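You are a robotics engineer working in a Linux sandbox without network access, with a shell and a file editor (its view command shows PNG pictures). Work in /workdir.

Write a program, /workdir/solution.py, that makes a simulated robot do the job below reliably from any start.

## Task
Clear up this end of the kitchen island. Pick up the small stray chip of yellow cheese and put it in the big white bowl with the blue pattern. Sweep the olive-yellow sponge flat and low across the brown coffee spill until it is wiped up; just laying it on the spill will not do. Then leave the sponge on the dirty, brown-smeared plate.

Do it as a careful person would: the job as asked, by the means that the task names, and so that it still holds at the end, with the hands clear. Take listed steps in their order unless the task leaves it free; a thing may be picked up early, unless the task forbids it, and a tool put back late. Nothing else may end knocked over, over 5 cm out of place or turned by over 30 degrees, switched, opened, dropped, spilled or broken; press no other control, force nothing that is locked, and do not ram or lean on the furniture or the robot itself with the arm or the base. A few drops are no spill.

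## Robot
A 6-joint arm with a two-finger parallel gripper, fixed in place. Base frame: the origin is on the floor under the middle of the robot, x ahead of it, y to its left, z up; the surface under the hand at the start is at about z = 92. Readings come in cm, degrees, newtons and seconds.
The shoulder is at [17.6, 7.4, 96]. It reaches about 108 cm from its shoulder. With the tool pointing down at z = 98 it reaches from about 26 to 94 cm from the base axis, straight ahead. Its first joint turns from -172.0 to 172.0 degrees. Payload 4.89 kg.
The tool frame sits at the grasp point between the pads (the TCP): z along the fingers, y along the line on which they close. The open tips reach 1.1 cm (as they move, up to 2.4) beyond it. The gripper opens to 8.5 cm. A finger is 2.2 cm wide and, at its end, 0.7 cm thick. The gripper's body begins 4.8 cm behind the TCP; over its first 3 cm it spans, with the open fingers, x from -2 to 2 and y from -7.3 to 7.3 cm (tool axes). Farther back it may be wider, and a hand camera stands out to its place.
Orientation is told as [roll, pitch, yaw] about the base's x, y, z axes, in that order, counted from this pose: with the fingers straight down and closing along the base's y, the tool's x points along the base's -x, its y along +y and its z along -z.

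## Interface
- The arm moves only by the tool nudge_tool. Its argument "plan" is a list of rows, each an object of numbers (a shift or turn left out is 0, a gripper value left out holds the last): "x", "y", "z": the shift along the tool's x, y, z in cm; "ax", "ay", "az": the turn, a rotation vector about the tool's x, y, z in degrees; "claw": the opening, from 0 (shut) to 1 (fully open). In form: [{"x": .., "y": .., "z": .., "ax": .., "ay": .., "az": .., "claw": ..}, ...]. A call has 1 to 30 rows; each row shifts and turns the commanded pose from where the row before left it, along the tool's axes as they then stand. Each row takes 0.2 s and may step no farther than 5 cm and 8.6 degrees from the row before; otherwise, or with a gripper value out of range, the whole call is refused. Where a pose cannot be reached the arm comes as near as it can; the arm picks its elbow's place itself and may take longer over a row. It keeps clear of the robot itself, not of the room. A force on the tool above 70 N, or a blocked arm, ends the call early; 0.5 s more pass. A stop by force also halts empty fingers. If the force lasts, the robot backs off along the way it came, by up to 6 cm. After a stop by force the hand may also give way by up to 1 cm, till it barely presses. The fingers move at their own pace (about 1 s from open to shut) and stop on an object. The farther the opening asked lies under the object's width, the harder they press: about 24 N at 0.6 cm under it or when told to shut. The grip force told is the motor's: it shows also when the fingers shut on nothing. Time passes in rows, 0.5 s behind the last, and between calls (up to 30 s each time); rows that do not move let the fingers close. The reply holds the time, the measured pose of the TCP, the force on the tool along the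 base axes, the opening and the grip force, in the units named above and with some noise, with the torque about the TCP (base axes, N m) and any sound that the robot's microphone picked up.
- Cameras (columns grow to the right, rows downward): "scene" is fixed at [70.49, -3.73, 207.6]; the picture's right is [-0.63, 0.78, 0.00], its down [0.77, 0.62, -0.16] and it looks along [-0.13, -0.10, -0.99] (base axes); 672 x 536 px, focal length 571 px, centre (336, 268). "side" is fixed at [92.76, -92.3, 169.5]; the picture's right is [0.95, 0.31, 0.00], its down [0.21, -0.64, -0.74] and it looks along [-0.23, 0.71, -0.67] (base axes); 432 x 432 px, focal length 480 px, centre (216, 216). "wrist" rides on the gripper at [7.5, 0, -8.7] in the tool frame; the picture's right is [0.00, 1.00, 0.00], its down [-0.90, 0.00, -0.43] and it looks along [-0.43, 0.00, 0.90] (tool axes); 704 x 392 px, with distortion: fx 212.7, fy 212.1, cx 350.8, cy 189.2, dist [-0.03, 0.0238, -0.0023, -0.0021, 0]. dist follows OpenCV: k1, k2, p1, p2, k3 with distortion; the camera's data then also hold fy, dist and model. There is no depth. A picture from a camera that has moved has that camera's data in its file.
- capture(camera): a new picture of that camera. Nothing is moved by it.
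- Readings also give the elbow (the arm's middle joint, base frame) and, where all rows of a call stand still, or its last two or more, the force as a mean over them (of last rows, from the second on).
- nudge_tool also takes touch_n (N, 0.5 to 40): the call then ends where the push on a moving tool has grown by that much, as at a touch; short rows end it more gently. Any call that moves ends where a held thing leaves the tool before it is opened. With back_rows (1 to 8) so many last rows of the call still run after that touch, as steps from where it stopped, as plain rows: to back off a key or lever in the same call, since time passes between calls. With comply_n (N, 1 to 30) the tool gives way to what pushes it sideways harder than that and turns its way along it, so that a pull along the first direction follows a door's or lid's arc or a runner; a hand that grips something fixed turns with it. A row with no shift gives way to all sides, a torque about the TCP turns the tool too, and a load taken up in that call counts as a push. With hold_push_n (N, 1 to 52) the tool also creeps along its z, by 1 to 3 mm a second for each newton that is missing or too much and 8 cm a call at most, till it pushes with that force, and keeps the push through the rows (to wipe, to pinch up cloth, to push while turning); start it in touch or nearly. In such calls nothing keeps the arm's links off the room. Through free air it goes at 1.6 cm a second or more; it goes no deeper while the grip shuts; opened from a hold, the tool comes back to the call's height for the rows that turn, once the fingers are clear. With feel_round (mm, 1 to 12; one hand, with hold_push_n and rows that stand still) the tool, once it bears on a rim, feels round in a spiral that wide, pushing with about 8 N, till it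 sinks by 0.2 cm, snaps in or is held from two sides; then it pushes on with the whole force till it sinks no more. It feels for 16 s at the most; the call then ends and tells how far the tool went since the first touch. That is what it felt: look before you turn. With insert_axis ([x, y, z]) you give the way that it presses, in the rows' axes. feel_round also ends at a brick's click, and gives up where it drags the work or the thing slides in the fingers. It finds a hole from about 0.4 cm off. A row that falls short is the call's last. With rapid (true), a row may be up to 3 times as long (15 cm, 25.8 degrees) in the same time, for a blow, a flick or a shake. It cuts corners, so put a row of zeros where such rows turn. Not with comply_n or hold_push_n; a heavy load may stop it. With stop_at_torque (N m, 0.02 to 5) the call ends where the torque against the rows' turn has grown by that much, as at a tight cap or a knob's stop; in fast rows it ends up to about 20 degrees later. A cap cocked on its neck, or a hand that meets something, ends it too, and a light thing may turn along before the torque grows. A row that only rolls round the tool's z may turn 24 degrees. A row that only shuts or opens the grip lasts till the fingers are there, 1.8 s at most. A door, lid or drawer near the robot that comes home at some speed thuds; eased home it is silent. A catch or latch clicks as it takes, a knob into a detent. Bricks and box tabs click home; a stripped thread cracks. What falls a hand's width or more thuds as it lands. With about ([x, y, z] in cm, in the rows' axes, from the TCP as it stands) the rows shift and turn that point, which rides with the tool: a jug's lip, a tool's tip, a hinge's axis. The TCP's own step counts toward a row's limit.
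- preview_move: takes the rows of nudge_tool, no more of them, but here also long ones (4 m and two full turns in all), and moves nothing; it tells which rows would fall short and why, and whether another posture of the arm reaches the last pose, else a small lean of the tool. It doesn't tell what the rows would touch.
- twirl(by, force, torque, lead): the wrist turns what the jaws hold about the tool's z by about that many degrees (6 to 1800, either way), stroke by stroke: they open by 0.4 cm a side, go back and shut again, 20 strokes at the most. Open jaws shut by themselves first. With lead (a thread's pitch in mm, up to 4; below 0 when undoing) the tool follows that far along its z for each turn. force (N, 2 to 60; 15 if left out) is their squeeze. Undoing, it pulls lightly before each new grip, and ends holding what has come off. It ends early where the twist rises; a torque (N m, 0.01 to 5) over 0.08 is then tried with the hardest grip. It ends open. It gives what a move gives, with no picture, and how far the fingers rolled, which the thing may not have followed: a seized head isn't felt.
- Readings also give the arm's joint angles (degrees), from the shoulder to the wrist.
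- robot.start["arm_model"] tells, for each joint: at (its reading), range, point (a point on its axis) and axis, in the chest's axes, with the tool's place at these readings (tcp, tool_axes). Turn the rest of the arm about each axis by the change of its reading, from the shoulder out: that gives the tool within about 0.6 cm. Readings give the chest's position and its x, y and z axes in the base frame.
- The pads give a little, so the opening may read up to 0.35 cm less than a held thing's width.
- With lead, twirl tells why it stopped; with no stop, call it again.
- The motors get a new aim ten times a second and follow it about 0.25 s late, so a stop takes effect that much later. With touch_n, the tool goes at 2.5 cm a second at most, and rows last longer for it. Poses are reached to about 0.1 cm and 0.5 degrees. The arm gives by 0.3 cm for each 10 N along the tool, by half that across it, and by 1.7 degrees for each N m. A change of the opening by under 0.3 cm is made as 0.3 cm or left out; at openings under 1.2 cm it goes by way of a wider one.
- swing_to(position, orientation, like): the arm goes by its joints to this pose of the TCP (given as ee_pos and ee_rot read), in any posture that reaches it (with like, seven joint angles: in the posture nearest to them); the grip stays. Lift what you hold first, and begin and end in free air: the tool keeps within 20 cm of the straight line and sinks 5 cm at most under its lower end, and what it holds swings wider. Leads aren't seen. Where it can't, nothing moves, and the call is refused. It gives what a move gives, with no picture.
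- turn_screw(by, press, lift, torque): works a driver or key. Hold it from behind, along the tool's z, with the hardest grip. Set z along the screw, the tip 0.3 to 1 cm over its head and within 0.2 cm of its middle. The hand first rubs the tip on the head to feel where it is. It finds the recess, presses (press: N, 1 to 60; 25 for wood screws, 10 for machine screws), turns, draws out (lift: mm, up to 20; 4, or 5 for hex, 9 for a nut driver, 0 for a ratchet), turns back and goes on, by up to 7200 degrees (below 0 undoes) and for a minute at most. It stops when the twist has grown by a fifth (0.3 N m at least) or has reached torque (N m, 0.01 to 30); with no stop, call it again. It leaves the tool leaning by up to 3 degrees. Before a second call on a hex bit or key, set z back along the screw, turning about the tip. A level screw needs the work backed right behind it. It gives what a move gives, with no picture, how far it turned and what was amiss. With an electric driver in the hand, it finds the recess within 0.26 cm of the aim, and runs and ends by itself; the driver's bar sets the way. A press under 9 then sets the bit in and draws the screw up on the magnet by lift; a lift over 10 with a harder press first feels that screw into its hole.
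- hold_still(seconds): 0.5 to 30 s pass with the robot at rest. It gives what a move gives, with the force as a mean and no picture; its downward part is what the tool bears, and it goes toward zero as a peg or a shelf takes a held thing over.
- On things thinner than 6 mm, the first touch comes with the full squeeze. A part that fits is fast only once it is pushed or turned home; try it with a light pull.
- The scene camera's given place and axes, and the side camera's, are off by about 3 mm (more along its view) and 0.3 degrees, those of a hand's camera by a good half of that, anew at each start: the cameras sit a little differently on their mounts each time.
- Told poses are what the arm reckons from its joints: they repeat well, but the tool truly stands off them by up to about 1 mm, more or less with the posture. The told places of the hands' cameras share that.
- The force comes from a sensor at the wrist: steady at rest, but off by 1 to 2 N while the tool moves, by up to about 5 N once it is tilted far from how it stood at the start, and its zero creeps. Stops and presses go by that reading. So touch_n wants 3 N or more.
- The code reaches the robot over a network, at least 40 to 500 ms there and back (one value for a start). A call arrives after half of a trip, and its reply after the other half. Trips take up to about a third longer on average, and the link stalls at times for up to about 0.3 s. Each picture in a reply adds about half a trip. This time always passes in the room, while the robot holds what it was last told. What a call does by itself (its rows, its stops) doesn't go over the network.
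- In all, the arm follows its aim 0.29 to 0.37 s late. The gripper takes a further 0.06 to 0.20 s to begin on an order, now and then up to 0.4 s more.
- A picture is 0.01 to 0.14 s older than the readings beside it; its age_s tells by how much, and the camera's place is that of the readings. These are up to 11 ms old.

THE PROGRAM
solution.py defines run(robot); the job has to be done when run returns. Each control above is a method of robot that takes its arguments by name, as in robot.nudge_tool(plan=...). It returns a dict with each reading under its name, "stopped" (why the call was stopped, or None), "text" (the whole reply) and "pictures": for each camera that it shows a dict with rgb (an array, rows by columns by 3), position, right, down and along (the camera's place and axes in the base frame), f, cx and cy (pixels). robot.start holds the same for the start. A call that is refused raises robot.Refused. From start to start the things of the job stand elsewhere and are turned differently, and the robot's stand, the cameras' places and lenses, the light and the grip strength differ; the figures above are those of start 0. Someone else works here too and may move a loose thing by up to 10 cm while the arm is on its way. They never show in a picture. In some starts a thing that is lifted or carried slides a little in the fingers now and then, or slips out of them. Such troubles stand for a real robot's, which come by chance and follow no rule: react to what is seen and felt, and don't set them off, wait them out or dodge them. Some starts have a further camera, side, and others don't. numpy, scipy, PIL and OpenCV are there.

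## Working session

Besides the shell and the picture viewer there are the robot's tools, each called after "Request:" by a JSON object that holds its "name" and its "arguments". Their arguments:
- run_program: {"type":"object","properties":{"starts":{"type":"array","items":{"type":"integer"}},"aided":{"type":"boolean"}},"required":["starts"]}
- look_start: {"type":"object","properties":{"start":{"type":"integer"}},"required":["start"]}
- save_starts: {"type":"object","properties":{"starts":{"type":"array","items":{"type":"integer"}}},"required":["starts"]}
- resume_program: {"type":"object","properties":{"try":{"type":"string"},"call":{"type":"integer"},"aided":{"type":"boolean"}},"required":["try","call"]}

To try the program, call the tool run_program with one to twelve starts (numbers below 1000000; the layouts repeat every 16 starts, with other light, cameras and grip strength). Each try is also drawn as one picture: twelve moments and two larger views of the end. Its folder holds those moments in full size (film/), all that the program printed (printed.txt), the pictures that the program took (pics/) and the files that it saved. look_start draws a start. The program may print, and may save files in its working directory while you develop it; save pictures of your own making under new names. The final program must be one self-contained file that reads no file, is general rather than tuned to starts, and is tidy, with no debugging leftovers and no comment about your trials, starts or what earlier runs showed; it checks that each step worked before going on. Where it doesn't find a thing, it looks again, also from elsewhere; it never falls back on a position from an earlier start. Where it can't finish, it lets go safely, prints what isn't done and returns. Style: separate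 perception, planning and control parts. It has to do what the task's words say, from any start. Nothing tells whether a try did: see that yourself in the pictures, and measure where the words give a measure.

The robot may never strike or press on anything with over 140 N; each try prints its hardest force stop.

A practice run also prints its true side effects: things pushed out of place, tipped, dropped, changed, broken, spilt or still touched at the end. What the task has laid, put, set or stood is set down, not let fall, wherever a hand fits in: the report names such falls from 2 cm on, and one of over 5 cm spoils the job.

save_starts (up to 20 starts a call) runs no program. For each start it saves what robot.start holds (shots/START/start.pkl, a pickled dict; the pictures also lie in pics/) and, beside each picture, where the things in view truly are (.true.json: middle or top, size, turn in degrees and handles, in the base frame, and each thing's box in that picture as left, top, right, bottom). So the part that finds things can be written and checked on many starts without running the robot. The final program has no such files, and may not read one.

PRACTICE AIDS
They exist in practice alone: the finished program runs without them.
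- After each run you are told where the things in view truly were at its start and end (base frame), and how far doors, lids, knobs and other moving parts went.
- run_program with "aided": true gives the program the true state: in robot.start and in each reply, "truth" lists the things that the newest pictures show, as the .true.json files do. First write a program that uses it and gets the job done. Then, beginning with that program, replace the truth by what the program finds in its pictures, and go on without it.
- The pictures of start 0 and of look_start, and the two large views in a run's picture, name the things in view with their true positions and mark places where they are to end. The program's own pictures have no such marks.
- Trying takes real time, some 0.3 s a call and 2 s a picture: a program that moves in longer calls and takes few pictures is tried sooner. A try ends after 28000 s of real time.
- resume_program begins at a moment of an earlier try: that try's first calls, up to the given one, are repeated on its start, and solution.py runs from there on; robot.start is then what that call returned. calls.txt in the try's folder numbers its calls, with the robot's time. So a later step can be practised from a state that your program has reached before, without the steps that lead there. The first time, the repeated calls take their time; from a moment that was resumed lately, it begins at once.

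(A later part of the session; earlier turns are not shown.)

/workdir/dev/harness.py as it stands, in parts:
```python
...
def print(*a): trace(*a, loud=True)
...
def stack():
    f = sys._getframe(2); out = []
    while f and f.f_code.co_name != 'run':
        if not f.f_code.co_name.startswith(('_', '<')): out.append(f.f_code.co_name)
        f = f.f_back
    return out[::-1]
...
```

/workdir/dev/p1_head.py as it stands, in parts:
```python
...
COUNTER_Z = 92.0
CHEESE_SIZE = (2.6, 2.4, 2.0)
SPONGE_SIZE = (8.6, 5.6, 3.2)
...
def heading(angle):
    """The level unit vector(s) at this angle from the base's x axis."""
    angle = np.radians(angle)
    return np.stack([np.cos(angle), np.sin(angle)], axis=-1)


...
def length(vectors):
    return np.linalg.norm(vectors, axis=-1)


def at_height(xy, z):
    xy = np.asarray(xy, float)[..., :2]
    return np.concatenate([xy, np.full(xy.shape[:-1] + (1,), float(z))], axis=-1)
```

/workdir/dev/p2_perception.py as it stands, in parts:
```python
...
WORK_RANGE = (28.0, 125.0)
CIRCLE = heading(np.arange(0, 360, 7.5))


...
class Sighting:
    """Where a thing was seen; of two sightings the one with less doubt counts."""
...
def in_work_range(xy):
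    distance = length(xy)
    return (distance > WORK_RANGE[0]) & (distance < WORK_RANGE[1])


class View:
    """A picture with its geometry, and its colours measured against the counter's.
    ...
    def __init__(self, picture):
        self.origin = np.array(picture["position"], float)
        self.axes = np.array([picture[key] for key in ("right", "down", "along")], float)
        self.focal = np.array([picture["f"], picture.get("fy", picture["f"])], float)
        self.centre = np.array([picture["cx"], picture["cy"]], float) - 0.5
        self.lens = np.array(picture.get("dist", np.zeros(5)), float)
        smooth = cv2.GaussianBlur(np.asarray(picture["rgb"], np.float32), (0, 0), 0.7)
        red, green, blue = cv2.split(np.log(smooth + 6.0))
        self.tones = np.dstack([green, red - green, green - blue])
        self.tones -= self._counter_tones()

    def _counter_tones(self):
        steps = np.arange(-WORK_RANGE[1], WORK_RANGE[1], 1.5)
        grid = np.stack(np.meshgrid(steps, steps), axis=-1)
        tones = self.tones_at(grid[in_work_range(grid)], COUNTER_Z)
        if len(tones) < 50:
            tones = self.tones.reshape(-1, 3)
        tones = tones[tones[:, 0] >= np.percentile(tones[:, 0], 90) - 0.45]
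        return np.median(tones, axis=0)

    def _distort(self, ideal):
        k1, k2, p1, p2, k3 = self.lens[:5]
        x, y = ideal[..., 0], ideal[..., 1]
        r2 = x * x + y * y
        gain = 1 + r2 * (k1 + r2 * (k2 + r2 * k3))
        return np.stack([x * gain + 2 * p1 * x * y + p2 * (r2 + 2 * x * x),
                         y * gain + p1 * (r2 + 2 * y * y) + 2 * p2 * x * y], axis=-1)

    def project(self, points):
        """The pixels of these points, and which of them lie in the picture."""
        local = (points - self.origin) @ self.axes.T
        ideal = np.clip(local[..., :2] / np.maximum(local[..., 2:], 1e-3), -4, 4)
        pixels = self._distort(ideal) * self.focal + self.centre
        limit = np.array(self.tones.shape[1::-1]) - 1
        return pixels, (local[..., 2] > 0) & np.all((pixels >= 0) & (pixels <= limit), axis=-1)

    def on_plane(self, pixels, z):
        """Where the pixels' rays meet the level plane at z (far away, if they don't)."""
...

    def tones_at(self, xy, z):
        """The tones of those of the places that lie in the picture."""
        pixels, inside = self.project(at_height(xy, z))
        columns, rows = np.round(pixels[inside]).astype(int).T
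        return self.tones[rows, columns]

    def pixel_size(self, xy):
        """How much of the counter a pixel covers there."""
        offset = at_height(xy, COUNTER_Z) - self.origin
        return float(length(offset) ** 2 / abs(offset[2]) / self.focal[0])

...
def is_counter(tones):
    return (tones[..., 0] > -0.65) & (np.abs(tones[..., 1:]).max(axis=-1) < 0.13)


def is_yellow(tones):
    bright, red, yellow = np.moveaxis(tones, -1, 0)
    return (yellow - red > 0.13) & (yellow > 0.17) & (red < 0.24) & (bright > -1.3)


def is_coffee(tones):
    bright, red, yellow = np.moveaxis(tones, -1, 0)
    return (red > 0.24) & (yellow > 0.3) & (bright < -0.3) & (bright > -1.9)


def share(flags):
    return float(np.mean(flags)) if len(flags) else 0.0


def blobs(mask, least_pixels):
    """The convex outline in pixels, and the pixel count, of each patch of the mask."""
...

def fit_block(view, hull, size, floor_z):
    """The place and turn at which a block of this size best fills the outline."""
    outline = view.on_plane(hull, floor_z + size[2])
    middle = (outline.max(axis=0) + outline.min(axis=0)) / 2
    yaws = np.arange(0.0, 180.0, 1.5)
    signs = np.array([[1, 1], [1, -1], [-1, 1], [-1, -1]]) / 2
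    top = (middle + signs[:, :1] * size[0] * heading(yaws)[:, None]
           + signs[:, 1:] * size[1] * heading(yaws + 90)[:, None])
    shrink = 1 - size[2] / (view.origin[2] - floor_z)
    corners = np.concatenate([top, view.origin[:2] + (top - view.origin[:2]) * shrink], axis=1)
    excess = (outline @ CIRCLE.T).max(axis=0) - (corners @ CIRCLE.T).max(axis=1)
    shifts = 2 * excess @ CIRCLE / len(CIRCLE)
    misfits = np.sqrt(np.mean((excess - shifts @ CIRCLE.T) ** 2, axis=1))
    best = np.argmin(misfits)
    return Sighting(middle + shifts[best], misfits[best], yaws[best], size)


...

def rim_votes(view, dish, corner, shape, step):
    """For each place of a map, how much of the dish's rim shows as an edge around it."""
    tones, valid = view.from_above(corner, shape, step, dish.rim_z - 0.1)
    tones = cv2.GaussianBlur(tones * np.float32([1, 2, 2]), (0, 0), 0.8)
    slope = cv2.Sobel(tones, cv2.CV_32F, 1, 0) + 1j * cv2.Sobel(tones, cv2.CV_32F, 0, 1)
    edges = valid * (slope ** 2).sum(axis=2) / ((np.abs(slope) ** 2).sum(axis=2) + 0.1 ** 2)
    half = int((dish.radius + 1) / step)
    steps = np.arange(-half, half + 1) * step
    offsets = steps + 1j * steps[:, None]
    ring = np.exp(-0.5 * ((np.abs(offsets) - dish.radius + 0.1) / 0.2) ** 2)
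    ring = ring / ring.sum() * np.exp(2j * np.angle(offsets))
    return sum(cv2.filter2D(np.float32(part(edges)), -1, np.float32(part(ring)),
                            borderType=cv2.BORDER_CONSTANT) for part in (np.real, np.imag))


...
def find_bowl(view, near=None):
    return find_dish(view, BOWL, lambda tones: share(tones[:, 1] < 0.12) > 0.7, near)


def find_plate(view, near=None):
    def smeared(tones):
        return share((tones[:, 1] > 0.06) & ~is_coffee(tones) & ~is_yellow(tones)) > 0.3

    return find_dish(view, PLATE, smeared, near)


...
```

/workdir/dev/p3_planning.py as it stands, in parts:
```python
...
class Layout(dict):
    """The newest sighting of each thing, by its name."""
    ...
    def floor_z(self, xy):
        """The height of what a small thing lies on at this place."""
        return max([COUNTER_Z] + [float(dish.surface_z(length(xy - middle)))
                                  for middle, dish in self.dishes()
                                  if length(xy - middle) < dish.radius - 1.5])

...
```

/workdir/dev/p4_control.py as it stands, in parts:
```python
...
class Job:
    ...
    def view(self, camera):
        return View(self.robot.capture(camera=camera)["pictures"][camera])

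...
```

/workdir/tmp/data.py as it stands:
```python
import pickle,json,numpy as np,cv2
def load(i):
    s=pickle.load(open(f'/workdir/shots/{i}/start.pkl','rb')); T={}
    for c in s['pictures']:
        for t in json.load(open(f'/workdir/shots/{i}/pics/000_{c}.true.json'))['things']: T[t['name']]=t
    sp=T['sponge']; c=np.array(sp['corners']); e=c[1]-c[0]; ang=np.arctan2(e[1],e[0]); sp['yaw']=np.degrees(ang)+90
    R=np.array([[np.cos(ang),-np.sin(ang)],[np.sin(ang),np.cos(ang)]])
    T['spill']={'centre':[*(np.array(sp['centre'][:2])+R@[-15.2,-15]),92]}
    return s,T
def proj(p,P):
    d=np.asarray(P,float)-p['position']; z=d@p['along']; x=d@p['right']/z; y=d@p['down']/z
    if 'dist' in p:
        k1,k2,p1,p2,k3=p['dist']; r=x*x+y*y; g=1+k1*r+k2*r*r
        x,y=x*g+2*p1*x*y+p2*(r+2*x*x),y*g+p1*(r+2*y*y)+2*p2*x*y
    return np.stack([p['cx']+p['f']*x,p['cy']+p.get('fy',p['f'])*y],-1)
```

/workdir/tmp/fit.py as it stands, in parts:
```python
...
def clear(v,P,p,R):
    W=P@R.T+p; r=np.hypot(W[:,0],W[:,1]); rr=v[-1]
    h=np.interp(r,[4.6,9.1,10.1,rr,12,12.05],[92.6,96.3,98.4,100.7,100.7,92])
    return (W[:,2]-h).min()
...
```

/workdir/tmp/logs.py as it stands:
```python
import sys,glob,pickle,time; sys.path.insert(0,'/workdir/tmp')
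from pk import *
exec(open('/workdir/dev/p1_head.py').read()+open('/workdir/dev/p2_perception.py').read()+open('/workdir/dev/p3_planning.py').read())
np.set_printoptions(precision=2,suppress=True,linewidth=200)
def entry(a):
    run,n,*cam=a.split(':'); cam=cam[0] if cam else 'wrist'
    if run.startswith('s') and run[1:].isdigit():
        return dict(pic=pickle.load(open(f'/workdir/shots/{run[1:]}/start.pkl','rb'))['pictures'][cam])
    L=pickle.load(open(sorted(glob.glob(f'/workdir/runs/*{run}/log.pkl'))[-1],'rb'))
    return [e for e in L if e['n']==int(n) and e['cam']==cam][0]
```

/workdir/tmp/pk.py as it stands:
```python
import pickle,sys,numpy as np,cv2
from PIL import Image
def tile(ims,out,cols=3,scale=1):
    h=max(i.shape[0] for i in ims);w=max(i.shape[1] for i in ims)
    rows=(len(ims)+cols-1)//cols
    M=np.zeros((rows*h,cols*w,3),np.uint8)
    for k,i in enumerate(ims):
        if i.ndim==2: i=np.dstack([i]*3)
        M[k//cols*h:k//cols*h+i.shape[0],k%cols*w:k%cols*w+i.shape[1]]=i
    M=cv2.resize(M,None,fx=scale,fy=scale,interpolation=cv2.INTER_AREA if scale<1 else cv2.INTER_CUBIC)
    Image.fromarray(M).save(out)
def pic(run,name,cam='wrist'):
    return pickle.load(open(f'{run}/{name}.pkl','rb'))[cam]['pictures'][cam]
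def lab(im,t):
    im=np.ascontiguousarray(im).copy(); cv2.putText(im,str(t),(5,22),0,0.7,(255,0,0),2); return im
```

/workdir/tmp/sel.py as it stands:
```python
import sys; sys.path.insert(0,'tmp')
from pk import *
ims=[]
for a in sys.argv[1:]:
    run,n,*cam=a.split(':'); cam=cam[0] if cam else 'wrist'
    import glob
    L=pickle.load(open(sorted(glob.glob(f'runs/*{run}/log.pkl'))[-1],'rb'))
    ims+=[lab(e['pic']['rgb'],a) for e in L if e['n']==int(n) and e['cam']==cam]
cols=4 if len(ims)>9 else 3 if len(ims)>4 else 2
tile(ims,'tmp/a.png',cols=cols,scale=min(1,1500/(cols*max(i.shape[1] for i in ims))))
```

View /workdir/tmp/a.png

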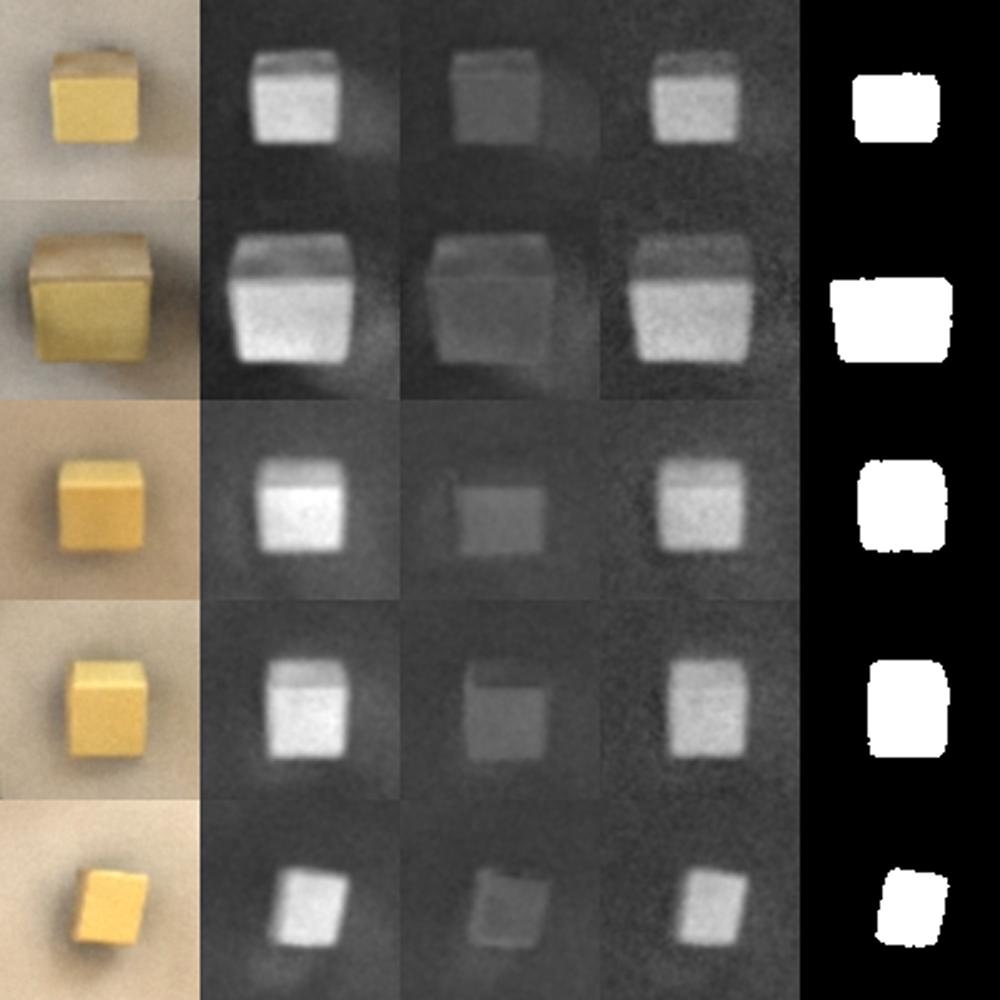

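```bash
cd /workdir && python3 - <<'E'
import re
s=open('dev/p2_perception.py').read()
old=s[s.index("        smooth = cv2.GaussianBlur"):s.index("    def _distort")]
new='''        smooth = cv2.GaussianBlur(np.asarray(picture["rgb"], np.float32), (0, 0), 0.7)
        red, green, blue = cv2.split(np.log(smooth + 6.0))
        self.tones = np.dstack([green, red - green, green - blue])
        burnt = smooth[..., :2] > BURNT_OUT
        self.tones -= self._counter_tones(burnt[..., 0])
        ratios = self.tones[..., 1:]
        ratios[burnt] = np.maximum(ratios[burnt], 0.0)

    def _counter_tones(self, burnt):
        steps = np.arange(-WORK_RANGE[1], WORK_RANGE[1], 1.5)
        grid = np.stack(np.meshgrid(steps, steps), axis=-1)
        spots = self._pixels_of(grid[in_work_range(grid)], COUNTER_Z)
        if len(spots[0]) < 50:
            spots = np.nonzero(np.ones_like(burnt))
        tones = self.tones[spots]
        bright = tones[:, 0] >= np.percentile(tones[:, 0], 90) - 0.45
        sound = bright & ~burnt[spots]
        return np.median(tones[sound if sound.sum() > 0.2 * bright.sum() else bright], axis=0)

'''
s=s.replace(old,new)
old=s[s.index("    def tones_at"):s.index("    def pixel_size")]
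new='''    def _pixels_of(self, xy, z):
        pixels, inside = self.project(at_height(xy, z))
        columns, rows = np.round(pixels[inside]).astype(int).T
        return rows, columns

    def tones_at(self, xy, z):
        """The tones of those of the places that lie in the picture."""
        return self.tones[self._pixels_of(xy, z)]

'''
s=s.replace(old,new)
s=s.replace("CIRCLE = heading(np.arange(0, 360, 7.5))","CIRCLE = heading(np.arange(0, 360, 7.5))\nBURNT_OUT = 248     # a colour this bright may be brighter than it reads")
old=s[s.index("def fit_block"):s.index("def rim_votes")]
new='''def fit_block(view, hull, size, floor_z, with_sides):
    """The place and turn at which a block of this size, or its top, best fills the outline."""
    outline = view.on_plane(hull, floor_z + size[2])
    middle = (outline.max(axis=0) + outline.min(axis=0)) / 2
    yaws = np.arange(0.0, 180.0, 1.5)
    signs = np.array([[1, 1], [1, -1], [-1, 1], [-1, -1]]) / 2
    corners = (middle + signs[:, :1] * size[0] * heading(yaws)[:, None]
               + signs[:, 1:] * size[1] * heading(yaws + 90)[:, None])
    if with_sides:
        shrink = 1 - size[2] / (view.origin[2] - floor_z)
        foot = view.origin[:2] + (corners - view.origin[:2]) * shrink
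        corners = np.concatenate([corners, foot], axis=1)
    excess = (outline @ CIRCLE.T).max(axis=0) - (corners @ CIRCLE.T).max(axis=1)
    shifts = 2 * excess @ CIRCLE / len(CIRCLE)
    misfits = np.sqrt(np.mean((excess - shifts @ CIRCLE.T) ** 2, axis=1))
    best = np.argmin(misfits)
    return Sighting(middle + shifts[best], misfits[best], yaws[best], size)


def find_block(view, size, floor_z=lambda xy: COUNTER_Z):
    """The yellow block of this size, on any of its faces; its sides may be too dull to show."""
    long, wide, thin = size
    ways_to_lie = ((long, wide, thin), (long, thin, wide), (wide, thin, long))
    found = []
    for hull, solidity in blobs(is_yellow(view.tones), least_pixels=12):
        rough = view.on_plane(hull.mean(axis=0), COUNTER_Z + thin)
        if solidity < 0.7 or not in_work_range(rough):
            continue
        fits = [fit_block(view, hull, way, floor_z(rough), True) for way in ways_to_lie]
        fits.append(fit_block(view, hull, size, floor_z(rough), False))
        fit = min(fits, key=lambda way: way.doubt * (1 if way.size == size else 1.6))
        pixel = view.pixel_size(fit.xy)
        around = view.tones_at(fit.xy + CIRCLE * (0.7 * long + 2.0), COUNTER_Z + thin / 2)
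        misfit = fit.doubt / (0.07 * long + 0.7 * pixel)
        STAT.append((fit.xy, misfit, share(is_pale(around)), share(is_counter(around)), len(around), pixel))
        if misfit < 1 and share(is_pale(around)) > 0.4:
            fit.doubt = pixel * (1 + misfit) * (5 - 4 * share(is_counter(around)))
            found.append(fit)
    return min(found, key=lambda sighting: sighting.doubt, default=None)


'''
s=s.replace(old,new)
s=s.replace('''def share(flags)''','''def is_pale(tones):
    """Counter or crockery, in light or shade."""
    return (tones[..., 0] > -0.9) & ~is_yellow(tones) & ~is_coffee(tones)


def share(flags)''')
open('dev/p2_perception.py','w').write(s)
E
cat > tmp/evalall.py <<'E'
import sys; sys.path.insert(0,'/workdir/tmp')
from logs import *
from data import load
from multiprocessing import Pool
STAT=[]
TN={'cheese':'hard cheese','sponge':'sponge','bowl':'patterned bowl','plate':'supper plate'}
def cases(src):
    if isinstance(src,int):
        s,T=load(src)
        for c,p in s['pictures'].items(): yield f's{src}:0:{c}',p,T,None,'start'
    else:
        L=pickle.load(open(src,'rb')); name=src.split('/')[-2]
        for e in L:
            if not e['known']: continue
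            T=dict(e['known']); held=e.get('held')
            if 'held' not in e:
                held='cheese' if abs(e['gap']-2.4)<.3 else 'sponge' if abs(e['gap']-4.3)<.3 else None
            yield f"{name}:{e['n']}:{e['cam']}",e['pic'],T,held,'/'.join(e['stack'][1:-1][-2:])
def layout_of(T):
    l=Layout()
    for n in('bowl','plate'):
        if TN[n] in T: l[n]=Sighting(np.array(T[TN[n]]['centre'][:2]),.1)
    return l
def work(src):
    out=[]
    for tag,p,T,held,st in cases(src):
        v=View(p); l=layout_of(T)
        for n in NAMES:
            if n==held or TN[n] not in T: continue
            STAT.clear()
            r={'cheese':lambda:find_block(v,CHEESE_SIZE,l.floor_z),'sponge':lambda:find_block(v,SPONGE_SIZE,l.floor_z),'bowl':lambda:find_bowl(v),'plate':lambda:find_plate(v)}[n]()
            xy=np.array(T[TN[n]]['centre'][:2])
            out.append(dict(tag=tag,name=n,st=st,cam=tag.split(':')[-1],held=held,err=None if r is None else length(r.xy-xy),r=r and (r.xy,r.size,r.doubt),stat=[(length(s[0]-xy),)+tuple(s[1:]) for s in STAT],inview=bool(v.project(np.array(T[TN[n]]['centre']))[1])))
    return out
NAMES=sys.argv[1].split(',')
if __name__=='__main__':
    cv2.setNumThreads(1)
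    srcs=list(range(60))+sorted(glob.glob('/workdir/runs/*/log.pkl'))
    if len(sys.argv)>2: srcs=sorted(glob.glob(f'/workdir/runs/{sys.argv[2]}*/log.pkl'))
    with Pool() as P: R=sum(P.map(work,srcs,1),[])
    pickle.dump(R,open('/workdir/tmp/R.pkl','wb'))
    G={}
    for r in R: G.setdefault((r['name'],r['cam'],r['st'],r['held']),[]).append(r)
    for k,g in sorted(G.items(),key=str):
        good=[r['err'] for r in g if r['err'] is not None and r['err']<2]; bad=[r for r in g if r['err'] is not None and r['err']>=2]
        if good or bad: print(*k,'n',len(g),'inview',sum(r['inview'] for r in g),'good',len(good),'bad',len(bad),np.percentile(good,[50,100]) if good else '',[ (b['tag'][-22:],round(b['err'],1)) for b in bad[:3]])
E
nproc; time python3 tmp/evalall.py cheese,sponge
```

```text
2multiprocessing.pool.RemoteTraceback: 
"""
Traceback (most recent call last):
  File "/workdir/tmp/evalall.py", line 31, in work
    r={'cheese':lambda:find_block(v,CHEESE_SIZE,l.floor_z),'sponge':lambda:find_block(v,SPONGE_SIZE,l.floor_z),'bowl':lambda:find_bowl(v),'plate':lambda:find_plate(v)}[n]()
  File "/workdir/tmp/evalall.py", line 31, in <lambda>
    r={'cheese':lambda:find_block(v,CHEESE_SIZE,l.floor_z),'sponge':lambda:find_block(v,SPONGE_SIZE,l.floor_z),'bowl':lambda:find_bowl(v),'plate':lambda:find_plate(v)}[n]()
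                       ~~~~~~~~~~^^^^^^^^^^^^^^^^^^^^^^^^^
  File "<string>", line 231, in find_block
NameError: name 'STAT' is not defined
"""

The above exception was the direct cause of the following exception:

Traceback (most recent call last):
  File "/workdir/tmp/evalall.py", line 40, in <module>
    with Pool() as P: R=sum(P.map(work,srcs,1),[])
                            ~~~~~^^^^^^^^^^^^^
NameError: name 'STAT' is not defined

real	0m1.705s
user	0m2.178s
sys	0m0.760s
```

```bash
cd /workdir && sed -i 's/^STAT=\[\]$//' tmp/evalall.py && sed -i 's/^np.set_printoptions/STAT=[]\nnp.set_printoptions/' tmp/logs.py && time python3 tmp/evalall.py cheese,sponge
```

```text
cheese scene  None n 12 inview 12 good 12 bad 0 [0.46 0.94] []
cheese scene search/all_views sponge n 2 inview 2 good 2 bad 0 [0.23 0.25] []
cheese scene search/all_views None n 16 inview 16 good 10 bad 2 [0.54 1.  ] [('008_start12:22:scene', np.float64(122.1)), ('009_start29:32:scene', np.float64(5.2))]
cheese scene start None n 60 inview 60 good 60 bad 0 [0.46 1.37] []
cheese side  None n 12 inview 12 good 12 bad 0 [0.69 1.21] []
cheese side search/all_views sponge n 2 inview 2 good 2 bad 0 [0.39 0.41] []
cheese side search/all_views None n 16 inview 16 good 15 bad 1 [0.39 1.1 ] [('009_start19:23:side', np.float64(3.5))]
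cheese side start None n 60 inview 60 good 60 bad 0 [0.44 1.21] []
cheese wrist  None n 12 inview 10 good 8 bad 2 [0.35 0.84] [('009_start21:0:wrist', np.float64(93.5)), ('009_start26:0:wrist', np.float64(94.8))]
cheese wrist leave_sponge_on_plate sponge n 16 inview 0 good 0 bad 1  [('009_start31:60:wrist', np.float64(55.5))]
cheese wrist leave_sponge_on_plate/look_closely sponge n 16 inview 6 good 0 bad 1  [('009_start29:58:wrist', np.float64(77.5))]
cheese wrist look_down_on/look_closely None n 52 inview 40 good 19 bad 0 [0.19 0.32] []
cheese wrist pick_up/check_unmoved None n 66 inview 39 good 33 bad 0 [0.17 0.43] []
cheese wrist search/all_views None n 16 inview 16 good 15 bad 0 [0.16 0.37] []
cheese wrist start None n 60 inview 54 good 43 bad 7 [0.33 1.88] [('s21:0:wrist', np.float64(93.5)), ('s26:0:wrist', np.float64(94.8)), ('s36:0:wrist', np.float64(95.4))]
cheese wrist wipe_spill sponge n 32 inview 2 good 1 bad 1 [0.82 0.82] [('009_start29:56:wrist', np.float64(87.3))]
cheese wrist wipe_spill/look_closely sponge n 18 inview 2 good 1 bad 0 [0.91 0.91] []
sponge scene  None n 12 inview 12 good 12 bad 0 [0.48 0.97] []
sponge scene search/all_views None n 16 inview 16 good 15 bad 0 [0.38 0.92] []
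sponge scene start None n 60 inview 60 good 60 bad 0 [0.55 1.22] []
sponge side  None n 12 inview 12 good 12 bad 0 [0.56 1.88] []
sponge side search/all_views None n 16 inview 16 good 13 bad 1 [0.34 1.09] [('009_start21:23:side', np.float64(2.7))]
sponge side start None n 60 inview 60 good 60 bad 0 [0.4  1.88] []
sponge wrist  None n 12 inview 12 good 9 bad 0 [0.93 1.48] []
sponge wrist look_down_on/look_closely None n 52 inview 32 good 32 bad 0 [0.19 0.37] []
sponge wrist pick_up/check_unmoved None n 66 inview 32 good 32 bad 0 [0.26 0.59] []
sponge wrist start None n 60 inview 60 good 41 bad 4 [0.78 1.96] [('s2:0:wrist', np.float64(2.6)), ('s32:0:wrist', np.float64(2.9)), ('s50:0:wrist', np.float64(2.8))]
real	0m8.662s
user	0m15.200s
sys	0m1.121s
```

```bash
cd /workdir && python3 - <<'E'
import pickle,numpy as np
np.set_printoptions(precision=2,suppress=True,linewidth=200)
R=pickle.load(open('tmp/R.pkl','rb'))
for n in('cheese','sponge'):
    T=np.array([s for r in R if r['name']==n for s in r['stat'] if s[0]<1.5 and s[1]<1.3]); 
    print(n,'true misfit,pale,counter,n',np.percentile(T[:,1:5],[0,2,10,50,90,98,100],axis=0).T)
    for r in R:
        if r['name']==n:
            for s in r['stat']:
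                if s[0]>=2 and s[1]<1 and s[2]>.4: print(' false',r['tag'],np.array(s),r['r'][0],r['r'][1])
print([r['tag'] for r in R if r['name']=='cheese' and r['err'] is None and r['cam']=='wrist' and 'search' in r['st']])
E
python3 tmp/sel.py 008_start12:22:scene start29:32:scene start21:0 start31:60 start29:58 start19:23:side
```

```text
cheese true misfit,pale,counter,n [[ 0.13  0.19  0.25  0.41  0.65  0.88  1.19]
 [ 0.71  0.85  0.91  1.    1.    1.    1.  ]
 [ 0.1   0.44  0.81  1.    1.    1.    1.  ]
 [32.   48.   48.   48.   48.   48.   48.  ]]
 false s1:0:wrist [63.63  0.71  1.    0.52 48.    0.27] [ 76.14 -39.83] (2.6, 2.4, 2.0)
 false s1:0:wrist [80.56  0.78  1.    0.46 48.    0.31] [ 76.14 -39.83] (2.6, 2.4, 2.0)
 false s5:0:scene [139.93   0.58   0.56   0.29  48.     0.89] [ 60.   -54.82] (2.6, 2.4, 2.0)
 false s5:0:wrist [111.99   0.92   0.44   0.31  48.     0.78] [ 60.74 -54.83] (2.6, 2.4, 2.0)
 false s5:0:side [54.22  0.73  0.44  0.   48.    0.69] [ 59.85 -54.78] (2.6, 2.4, 2.0)
 false s6:0:wrist [76.31  0.86  1.    0.71 48.    0.31] [ 75.71 -33.04] (2.6, 2.4, 2.0)
 false s7:0:scene [86.55  0.72  0.69  0.   48.    0.5 ] [ 74.54 -44.45] (2.6, 2.4, 2.0)
 false s7:0:scene [88.88  0.95  0.79  0.   48.    0.51] [ 74.54 -44.45] (2.6, 2.4, 2.0)
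 false s9:0:scene [114.71   0.76   0.6    0.48  48.     0.39] [ 55.17 -42.44] (2.6, 2.4, 2.0)
 false s11:0:side [61.73  0.45  0.9   0.04 48.    0.45] [ 66.97 -35.24] (2.6, 2.4, 2.0)
 false s12:0:scene [137.08   0.65   1.     0.87  31.     0.59] [  7.83 -82.45] (2.6, 2.4, 2.0)
 false s16:0:wrist [52.58  0.67  0.88  0.52 48.    0.5 ] [ 74.32 -52.57] (2.6, 2.4, 2.0)
 false s17:0:scene [81.44  0.46  0.9   0.06 48.    0.44] [ 76.2  -40.21] (2.6, 2.4, 2.0)
 false s17:0:scene [86.26  0.95  0.83  0.   48.    0.46] [ 76.2  -40.21] (2.6, 2.4, 2.0)
 false s20:0:wrist [54.44  0.58  0.9   0.56 48.    0.58] [ 49.79 -55.41] (2.6, 2.4, 2.0)
 false s20:0:wrist [59.04  0.95  0.94  0.29 48.    0.6 ] [ 49.79 -55.41] (2.6, 2.4, 2.0)
 false s20:0:side [63.45  0.2   0.44  0.02 48.    1.16] [ 49.14 -56.33] (2.6, 2.4, 2.0)
 false s20:0:side [70.5   0.44  0.56  0.02 48.    1.28] [ 49.14 -56.33] (2.6, 2.4, 2.0)
 false s21:0:wrist [93.47  0.58  1.    0.94 48.    0.37] [54.89 38.82] (2.6, 2.4, 2.0)
 false s26:0:wrist [94.77  0.91  1.    0.9  48.    0.32] [56.34 44.  ] (2.6, 2.4, 2.0)
 false s26:0:wrist [ 2.51  0.59  0.97  0.97 32.    0.73] [56.34 44.  ] (2.6, 2.4, 2.0)
 false s27:0:side [111.43   0.96   0.61   0.39  28.     0.84] [ 66.77 -35.33] (2.6, 2.4, 2.0)
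 false s31:0:wrist [49.11  0.88  0.9   0.35 48.    0.68] [ 70.16 -27.48] (2.6, 2.4, 2.0)
 false s33:0:side [106.14   0.93   0.67   0.    48.     1.35] [ 75.91 -40.45] (2.6, 2.4, 2.0)
 false s34:0:scene [87.48  0.59  0.96  0.   48.    0.54] [ 25.81 -81.56] (2.6, 2.4, 2.0)
 false s36:0:wrist [95.4   0.85  1.    0.83 48.    0.37] [57.56 39.59] (2.6, 2.4, 2.0)
 false s37:0:wrist [90.44  0.86  0.96  0.85 48.    0.38] [ 60.1  -54.82] (2.6, 2.4, 2.0)
 false s38:0:wrist [47.26  0.59  0.92  0.35 48.    0.72] [ 74.36 -33.16] (2.6, 2.4, 2.0)
 false s38:0:wrist [53.01  0.73  0.94  0.06 48.    0.74] [ 74.36 -33.16] (2.6, 2.4, 2.0)
 false s39:0:scene [47.65  0.76  0.9   0.35 48.    0.22] [ 75.59 -44.75] (2.6, 2.4, 2.0)
 false s42:0:wrist [94.09  0.8   1.    0.98 48.    0.38] [54.39 43.38] (2.6, 2.4, 2.0)
 false s43:0:scene [93.98  0.64  1.    0.   48.    0.46] [ 66.71 -35.73] (2.6, 2.4, 2.0)
 false s43:0:scene [106.45   0.4    1.     0.    48.     0.51] [ 66.71 -35.73] (2.6, 2.4, 2.0)
 false s43:0:wrist [69.88  0.87  1.    0.15 48.    0.33] [ 67.09 -35.98] (2.6, 2.4, 2.0)
 false s44:0:wrist [58.75  0.91  0.56  0.54 48.    0.75] [  7.52 -82.66] (2.6, 2.4, 2.0)
 false s44:0:side [78.25  0.38  0.53  0.   30.    1.36] [  7.31 -83.27] (2.6, 2.4, 2.0)
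 false s47:0:scene [69.77  0.97  0.74  0.   35.    0.35] [ 71.19 -27.88] (2.6, 2.4, 2.0)
 false s47:0:scene [90.12  0.95  0.6   0.52 48.    0.34] [ 71.19 -27.88] (2.6, 2.4, 2.0)
 false s48:0:wrist [91.93  0.7   1.    0.94 48.    0.39] [55.67 37.08] (2.6, 2.4, 2.0)
 false s49:0:wrist [57.81  0.41  0.9   0.46 48.    0.74] [ 76.45 -40.02] (2.6, 2.4, 2.0)
 false s49:0:wrist [61.66  0.84  0.81  0.19 48.    0.75] [ 76.45 -40.02] (2.6, 2.4, 2.0)
 false s54:0:wrist [103.91   0.82   0.62   0.5   48.     1.04] [89.85 69.81] (2.6, 2.4, 2.0)
 false s59:0:scene [116.84   0.71   0.88   0.77  48.     0.47] [ 65.94 -35.52] (2.4, 2.0, 2.6)
 false s59:0:wrist [69.58  0.87  1.    0.15 48.    0.33] [51.22 49.78] (2.6, 2.4, 2.0)
 false s59:0:wrist [86.46  0.93  0.96  0.9  48.    0.36] [51.22 49.78] (2.6, 2.4, 2.0)
 false 008_start0:21:wrist [33.73  0.88  0.52  0.44 48.    0.39] [ 85.94 -32.36] (2.6, 2.4, 2.0)
 false 008_start12:22:scene [122.1    0.68   1.     0.87  31.     0.59] [122.01  -7.43] (2.6, 2.4, 2.0)
 false 008_start7:21:scene [87.02  0.73  0.48  0.   48.    0.48] [ 98.6  -42.29] (2.6, 2.4, 2.0)
 false 009_start17:0:scene [81.44  0.46  0.9   0.06 48.    0.44] [ 76.2  -40.21] (2.6, 2.4, 2.0)
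 false 009_start17:0:scene [86.26  0.95  0.83  0.   48.    0.46] [ 76.2  -40.21] (2.6, 2.4, 2.0)
 false 009_start17:22:scene [94.14  0.61  0.96  0.   48.    0.45] [ 95.84 -48.04] (2.6, 2.4, 2.0)
 false 009_start17:22:scene [99.19  0.77  0.85  0.   48.    0.47] [ 95.84 -48.04] (2.6, 2.4, 2.0)
 false 009_start17:22:scene [105.49   0.88   0.9    0.    48.     0.5 ] [ 95.84 -48.04] (2.6, 2.4, 2.0)
 false 009_start17:22:scene [115.12   0.84   0.94   0.    48.     0.54] [ 95.84 -48.04] (2.6, 2.4, 2.0)
 false 009_start19:23:side [ 3.51  0.59  0.92  0.56 48.    0.72] [103.   -40.27] (2.6, 2.4, 2.0)
 false 009_start21:0:wrist [93.47  0.58  1.    0.94 48.    0.37] [54.89 38.82] (2.6, 2.4, 2.0)
 false 009_start25:22:scene [111.97   0.67   1.     0.    48.     0.4 ] [ 84.42 -41.58] (2.6, 2.4, 2.0)
 false 009_start26:0:wrist [94.76  0.87  1.    0.9  48.    0.32] [56.36 43.99] (2.6, 2.4, 2.0)
 false 009_start26:0:wrist [ 2.51  0.59  0.97  0.97 32.    0.73] [56.36 43.99] (2.6, 2.4, 2.0)
 false 009_start27:0:side [111.43   0.96   0.61   0.39  28.     0.84] [ 66.77 -35.33] (2.6, 2.4, 2.0)
 false 009_start27:33:side [117.15   1.     0.67   0.53  30.     0.79] [101.38 -36.81] (2.6, 2.4, 2.0)
 false 009_start29:32:scene [ 5.24  0.99  0.88  0.31 48.    0.2 ] [ 87.95 -35.53] (2.6, 2.4, 2.0)
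 false 009_start29:56:wrist [87.32  0.58  0.54  0.04 48.    0.93] [  1.15 -67.34] (2.6, 2.4, 2.0)
 false 009_start29:58:wrist [77.54  0.82  0.5   0.44 48.    0.96] [  6.05 -41.87] (2.6, 2.4, 2.0)
 false 009_start31:0:wrist [49.11  0.88  0.9   0.35 48.    0.68] [ 70.16 -27.48] (2.6, 2.4, 2.0)
 false 009_start31:60:wrist [55.46  0.84  0.65  0.59 37.    0.64] [ 37.71 -11.88] (2.4, 2.0, 2.6)
sponge true misfit,pale,counter,n [[ 0.08  0.09  0.13  0.3   0.49  0.69  0.75]
 [ 0.62  0.83  0.89  1.    1.    1.    1.  ]
 [ 0.22  0.36  0.83  1.    1.    1.    1.  ]
 [37.   38.   39.   48.   48.   48.   48.  ]]
 false s2:0:wrist [ 2.59  0.79  0.79  0.77 48.    0.53] [ 47.   -43.04] (8.6, 5.6, 3.2)
 false s7:0:scene [44.95  0.79  0.94  0.12 48.    0.46] [69.39 -9.79] (8.6, 5.6, 3.2)
 false s7:0:side [41.83  0.77  0.73  0.54 48.    0.43] [ 69.68 -10.2 ] (8.6, 5.6, 3.2)
 false s10:0:side [126.33   0.92   0.54   0.46  48.     1.44] [65.29 -0.02] (8.6, 5.6, 3.2)
 false s20:0:side [119.21   0.98   0.6    0.04  48.     1.21] [69.62 -5.27] (8.6, 5.6, 3.2)
 false s23:0:scene [41.84  0.91  1.    0.31 48.    0.49] [ 70.52 -10.55] (8.6, 5.6, 3.2)
 false s32:0:wrist [ 2.91  0.94  0.6   0.6  48.    0.45] [63.58 -7.55] (8.6, 5.6, 3.2)
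 false s33:0:side [44.4   0.9   0.67  0.45 33.    0.4 ] [69.8  -5.11] (8.6, 5.6, 3.2)
 false s36:0:side [119.25   0.53   0.48   0.48  48.     1.17] [70.4  -4.97] (8.6, 5.6, 3.2)
 false s38:0:side [41.14  0.68  0.74  0.54 39.    0.38] [64.77 -4.85] (8.6, 5.6, 3.2)
 false s43:0:scene [92.63  0.91  0.48  0.02 48.    0.38] [65.2   3.84] (8.6, 5.6, 3.2)
 false s44:0:side [127.44   0.88   0.52   0.    48.     1.38] [ 49.43 -42.75] (8.6, 5.6, 3.2)
 false s47:0:side [129.64   0.98   0.48   0.48  48.     1.24] [70.29 -4.96] (8.6, 5.6, 3.2)
 false s50:0:wrist [ 2.79  0.85  0.85  0.83 48.    0.52] [ 46.77 -42.93] (8.6, 5.6, 3.2)
 false s52:0:wrist [ 2.21  0.67  0.58  0.58 48.    0.56] [68.75 -6.82] (8.6, 5.6, 3.2)
 false 008_start12:23:side [129.94   0.87   0.48   0.48  48.     1.37] [ 49.93 -42.6 ] (8.6, 5.6, 3.2)
 false 008_start7:22:side [41.92  0.78  0.73  0.5  48.    0.43] [ 69.66 -10.16] (8.6, 5.6, 3.2)
 false 008_start7:22:side [121.53   0.88   0.44   0.16  32.     1.32] [ 69.66 -10.16] (8.6, 5.6, 3.2)
 false 009_start21:23:side [ 2.7   0.64  0.98  0.9  48.    0.61] [63.43 -7.19] (8.6, 5.6, 3.2)
['009_start30:21:wrist', '009_start31:36:wrist', '009_start31:41:wrist']
```

View /workdir/tmp/a.png

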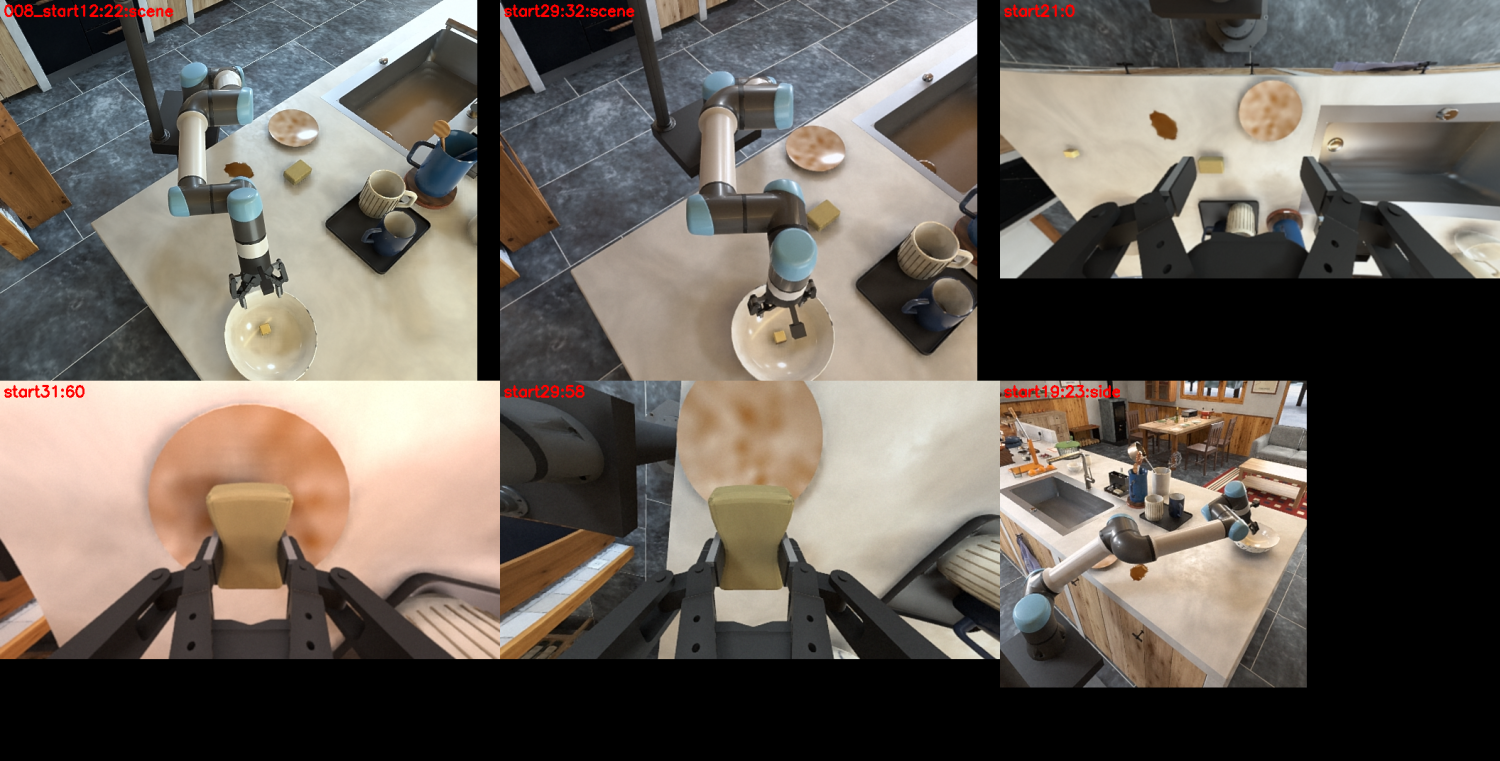

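```bash
cd /workdir && python3 - <<'E'
s=open('dev/p2_perception.py').read()
s=s.replace("len(around), pixel))","len(around), pixel, *(lambda t: (t[0], t[1], t[2]-t[1]))(np.median(view.tones_at(fit.xy + CIRCLE * thin / 4, floor_z(rough) + fit.size[2]), axis=0)), np.median(around[:,2]-around[:,1])))")
open('dev/p2_perception.py','w').write(s)
E
python3 tmp/evalall.py cheese,sponge >/dev/null 2>&1; python3 - <<'E'
import pickle,numpy as np
np.set_printoptions(precision=2,suppress=True,linewidth=200)
R=pickle.load(open('tmp/R.pkl','rb'))
for n in('cheese','sponge'):
    T=np.array([s for r in R if r['name']==n for s in r['stat'] if s[0]<1.5 and s[1]<1.3]); 
    F=np.array([s for r in R if r['name']==n for s in r['stat'] if s[0]>5 and s[1]<1 and s[2]>.4]); 
    print(n,'true pixel,bright,red,y-r,around\n',np.nanpercentile(T[:,5:],[0,2,10,50,90,98,100],axis=0).T)
    print(n,'false\n',np.nanpercentile(F[:,5:],[0,2,10,50,90,98,100],axis=0).T)
    print(F[(F[:,8]>.19)&(F[:,6]>-.7)])
E
cat > tmp/dbg.py <<'E'
from logs import *
ims=[]
for a in ['start30:21','start17:21','start26:21','start19:21']:
    e=entry(a); v=View(e['pic']); c=e['known']['hard cheese']['centre']
    px=v.project(np.array(c))[0].astype(int); s=np.s_[px[1]-70:px[1]+70,px[0]-70:px[0]+70]
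    t=v.tones[s]
    ims+=[e['pic']['rgb'][s],np.clip(t[...,2]*400+60,0,255).astype(np.uint8),np.clip(t[...,1]*400+60,0,255).astype(np.uint8),np.clip((t[...,2]-t[...,1])*400+60,0,255).astype(np.uint8),is_yellow(t).astype(np.uint8)*255]
tile(ims,'tmp/a.png',cols=5,scale=1.5)
E
PYTHONPATH=tmp python3 tmp/dbg.py
```

```text
cheese true pixel,bright,red,y-r,around
 [[ 0.08  0.08  0.09  0.28  0.55  0.75  0.83]
 [-0.23 -0.15 -0.08  0.03  0.11  0.19  0.35]
 [ 0.    0.04  0.06  0.1   0.14  0.15  0.18]
 [ 0.18  0.23  0.26  0.3   0.34  0.36  0.38]
 [-0.01 -0.01 -0.    0.01  0.04  0.07  0.08]]
cheese false
 [[ 0.2   0.23  0.32  0.5   0.92  1.33  1.36]
 [-1.38 -0.98 -0.83 -0.54 -0.04  0.07  0.07]
 [-0.    0.04  0.09  0.17  0.24  0.25  0.26]
 [ 0.12  0.13  0.13  0.15  0.2   0.23  0.26]
 [-0.05 -0.03 -0.01  0.03  0.11  0.12  0.13]]
[[ 80.56   0.78   1.     0.46  48.     0.31  -0.63   0.21   0.21   0.05]
 [114.71   0.76   0.6    0.48  48.     0.39  -0.61   0.14   0.2   -0.01]
 [ 52.58   0.67   0.88   0.52  48.     0.5   -0.23   0.06   0.22  -0.01]
 [ 94.09   0.8    1.     0.98  48.     0.38  -0.43   0.17   0.2    0.02]
 [ 91.93   0.7    1.     0.94  48.     0.39  -0.5    0.17   0.2    0.  ]
 [ 33.73   0.88   0.52   0.44  48.     0.39  -0.38   0.1    0.26   0.  ]]
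sponge true pixel,bright,red,y-r,around
 [[ 0.08  0.08  0.1   0.29  0.44  0.54  0.63]
 [-0.82 -0.35 -0.26 -0.17 -0.11 -0.07 -0.06]
 [ 0.    0.05  0.06  0.08  0.09  0.1   0.12]
 [ 0.05  0.23  0.24  0.25  0.26  0.27  0.27]
 [-0.02 -0.01 -0.01  0.    0.01  0.01  0.02]]
sponge false
 [[ 0.38  0.38  0.39  0.83  1.38  1.42  1.44]
 [-0.75 -0.73 -0.62 -0.22 -0.16 -0.14 -0.13]
 [ 0.11  0.11  0.14  0.21  0.23  0.24  0.24]
 [ 0.1   0.1   0.12  0.15  0.17  0.19  0.19]
 [-0.    0.    0.01  0.05  0.11  0.13  0.14]]
[[121.53   0.88   0.44   0.16  32.     1.32  -0.17   0.23   0.19   0.06]]Traceback (most recent call last):
  File "/workdir/tmp/dbg.py", line 1, in <module>
    from logs import *
  File "/workdir/tmp/logs.py", line 2, in <module>
    from pk import *
  File "/workdir/tmp/pk.py", line 1, in <module>
    import pickle,sys,numpy as np,cv2
ModuleNotFoundError: No module named 'cv2'
```

View /workdir/tmp/a.png

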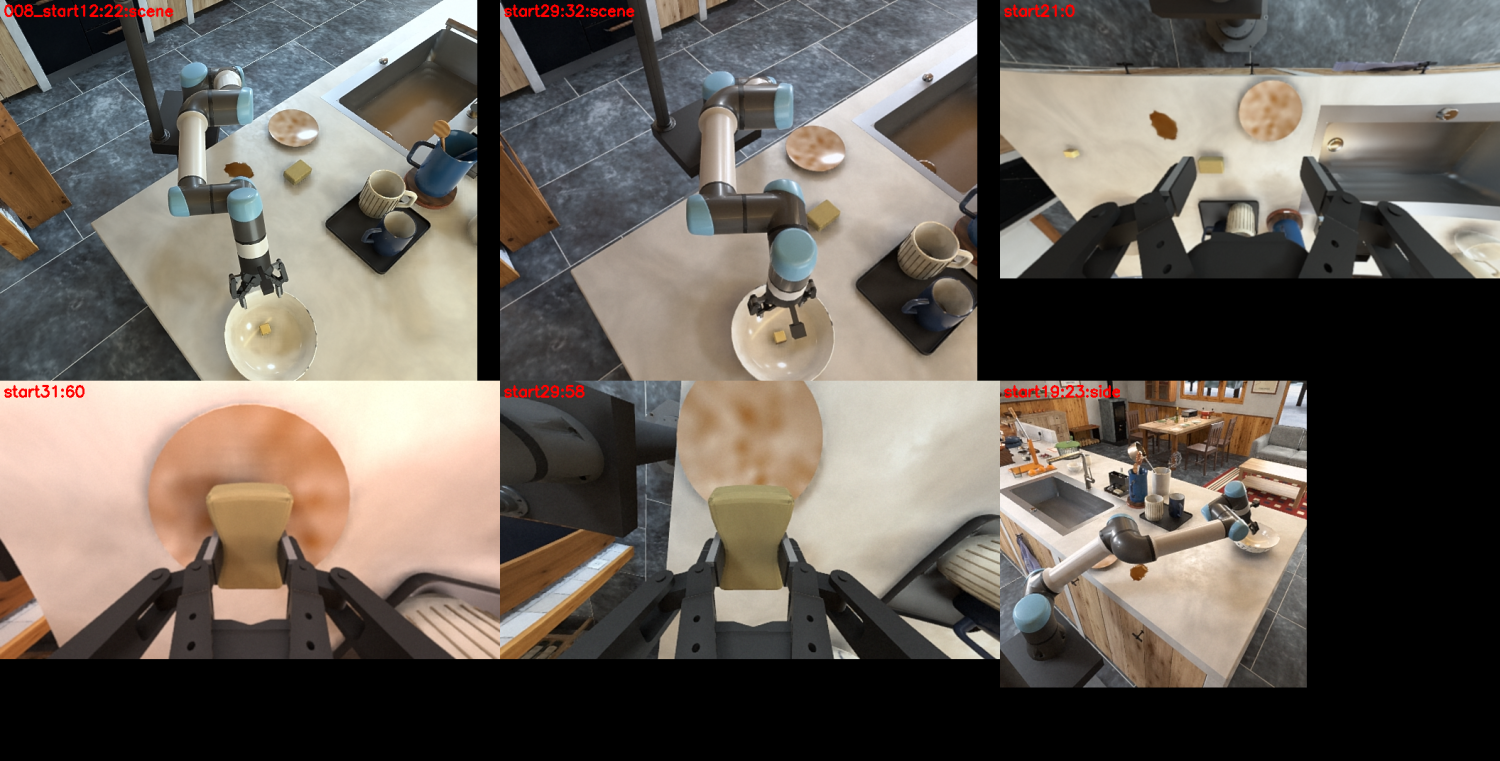

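```bash
cd /workdir && python3 tmp/dbg.py
```

```text
(no output)
```

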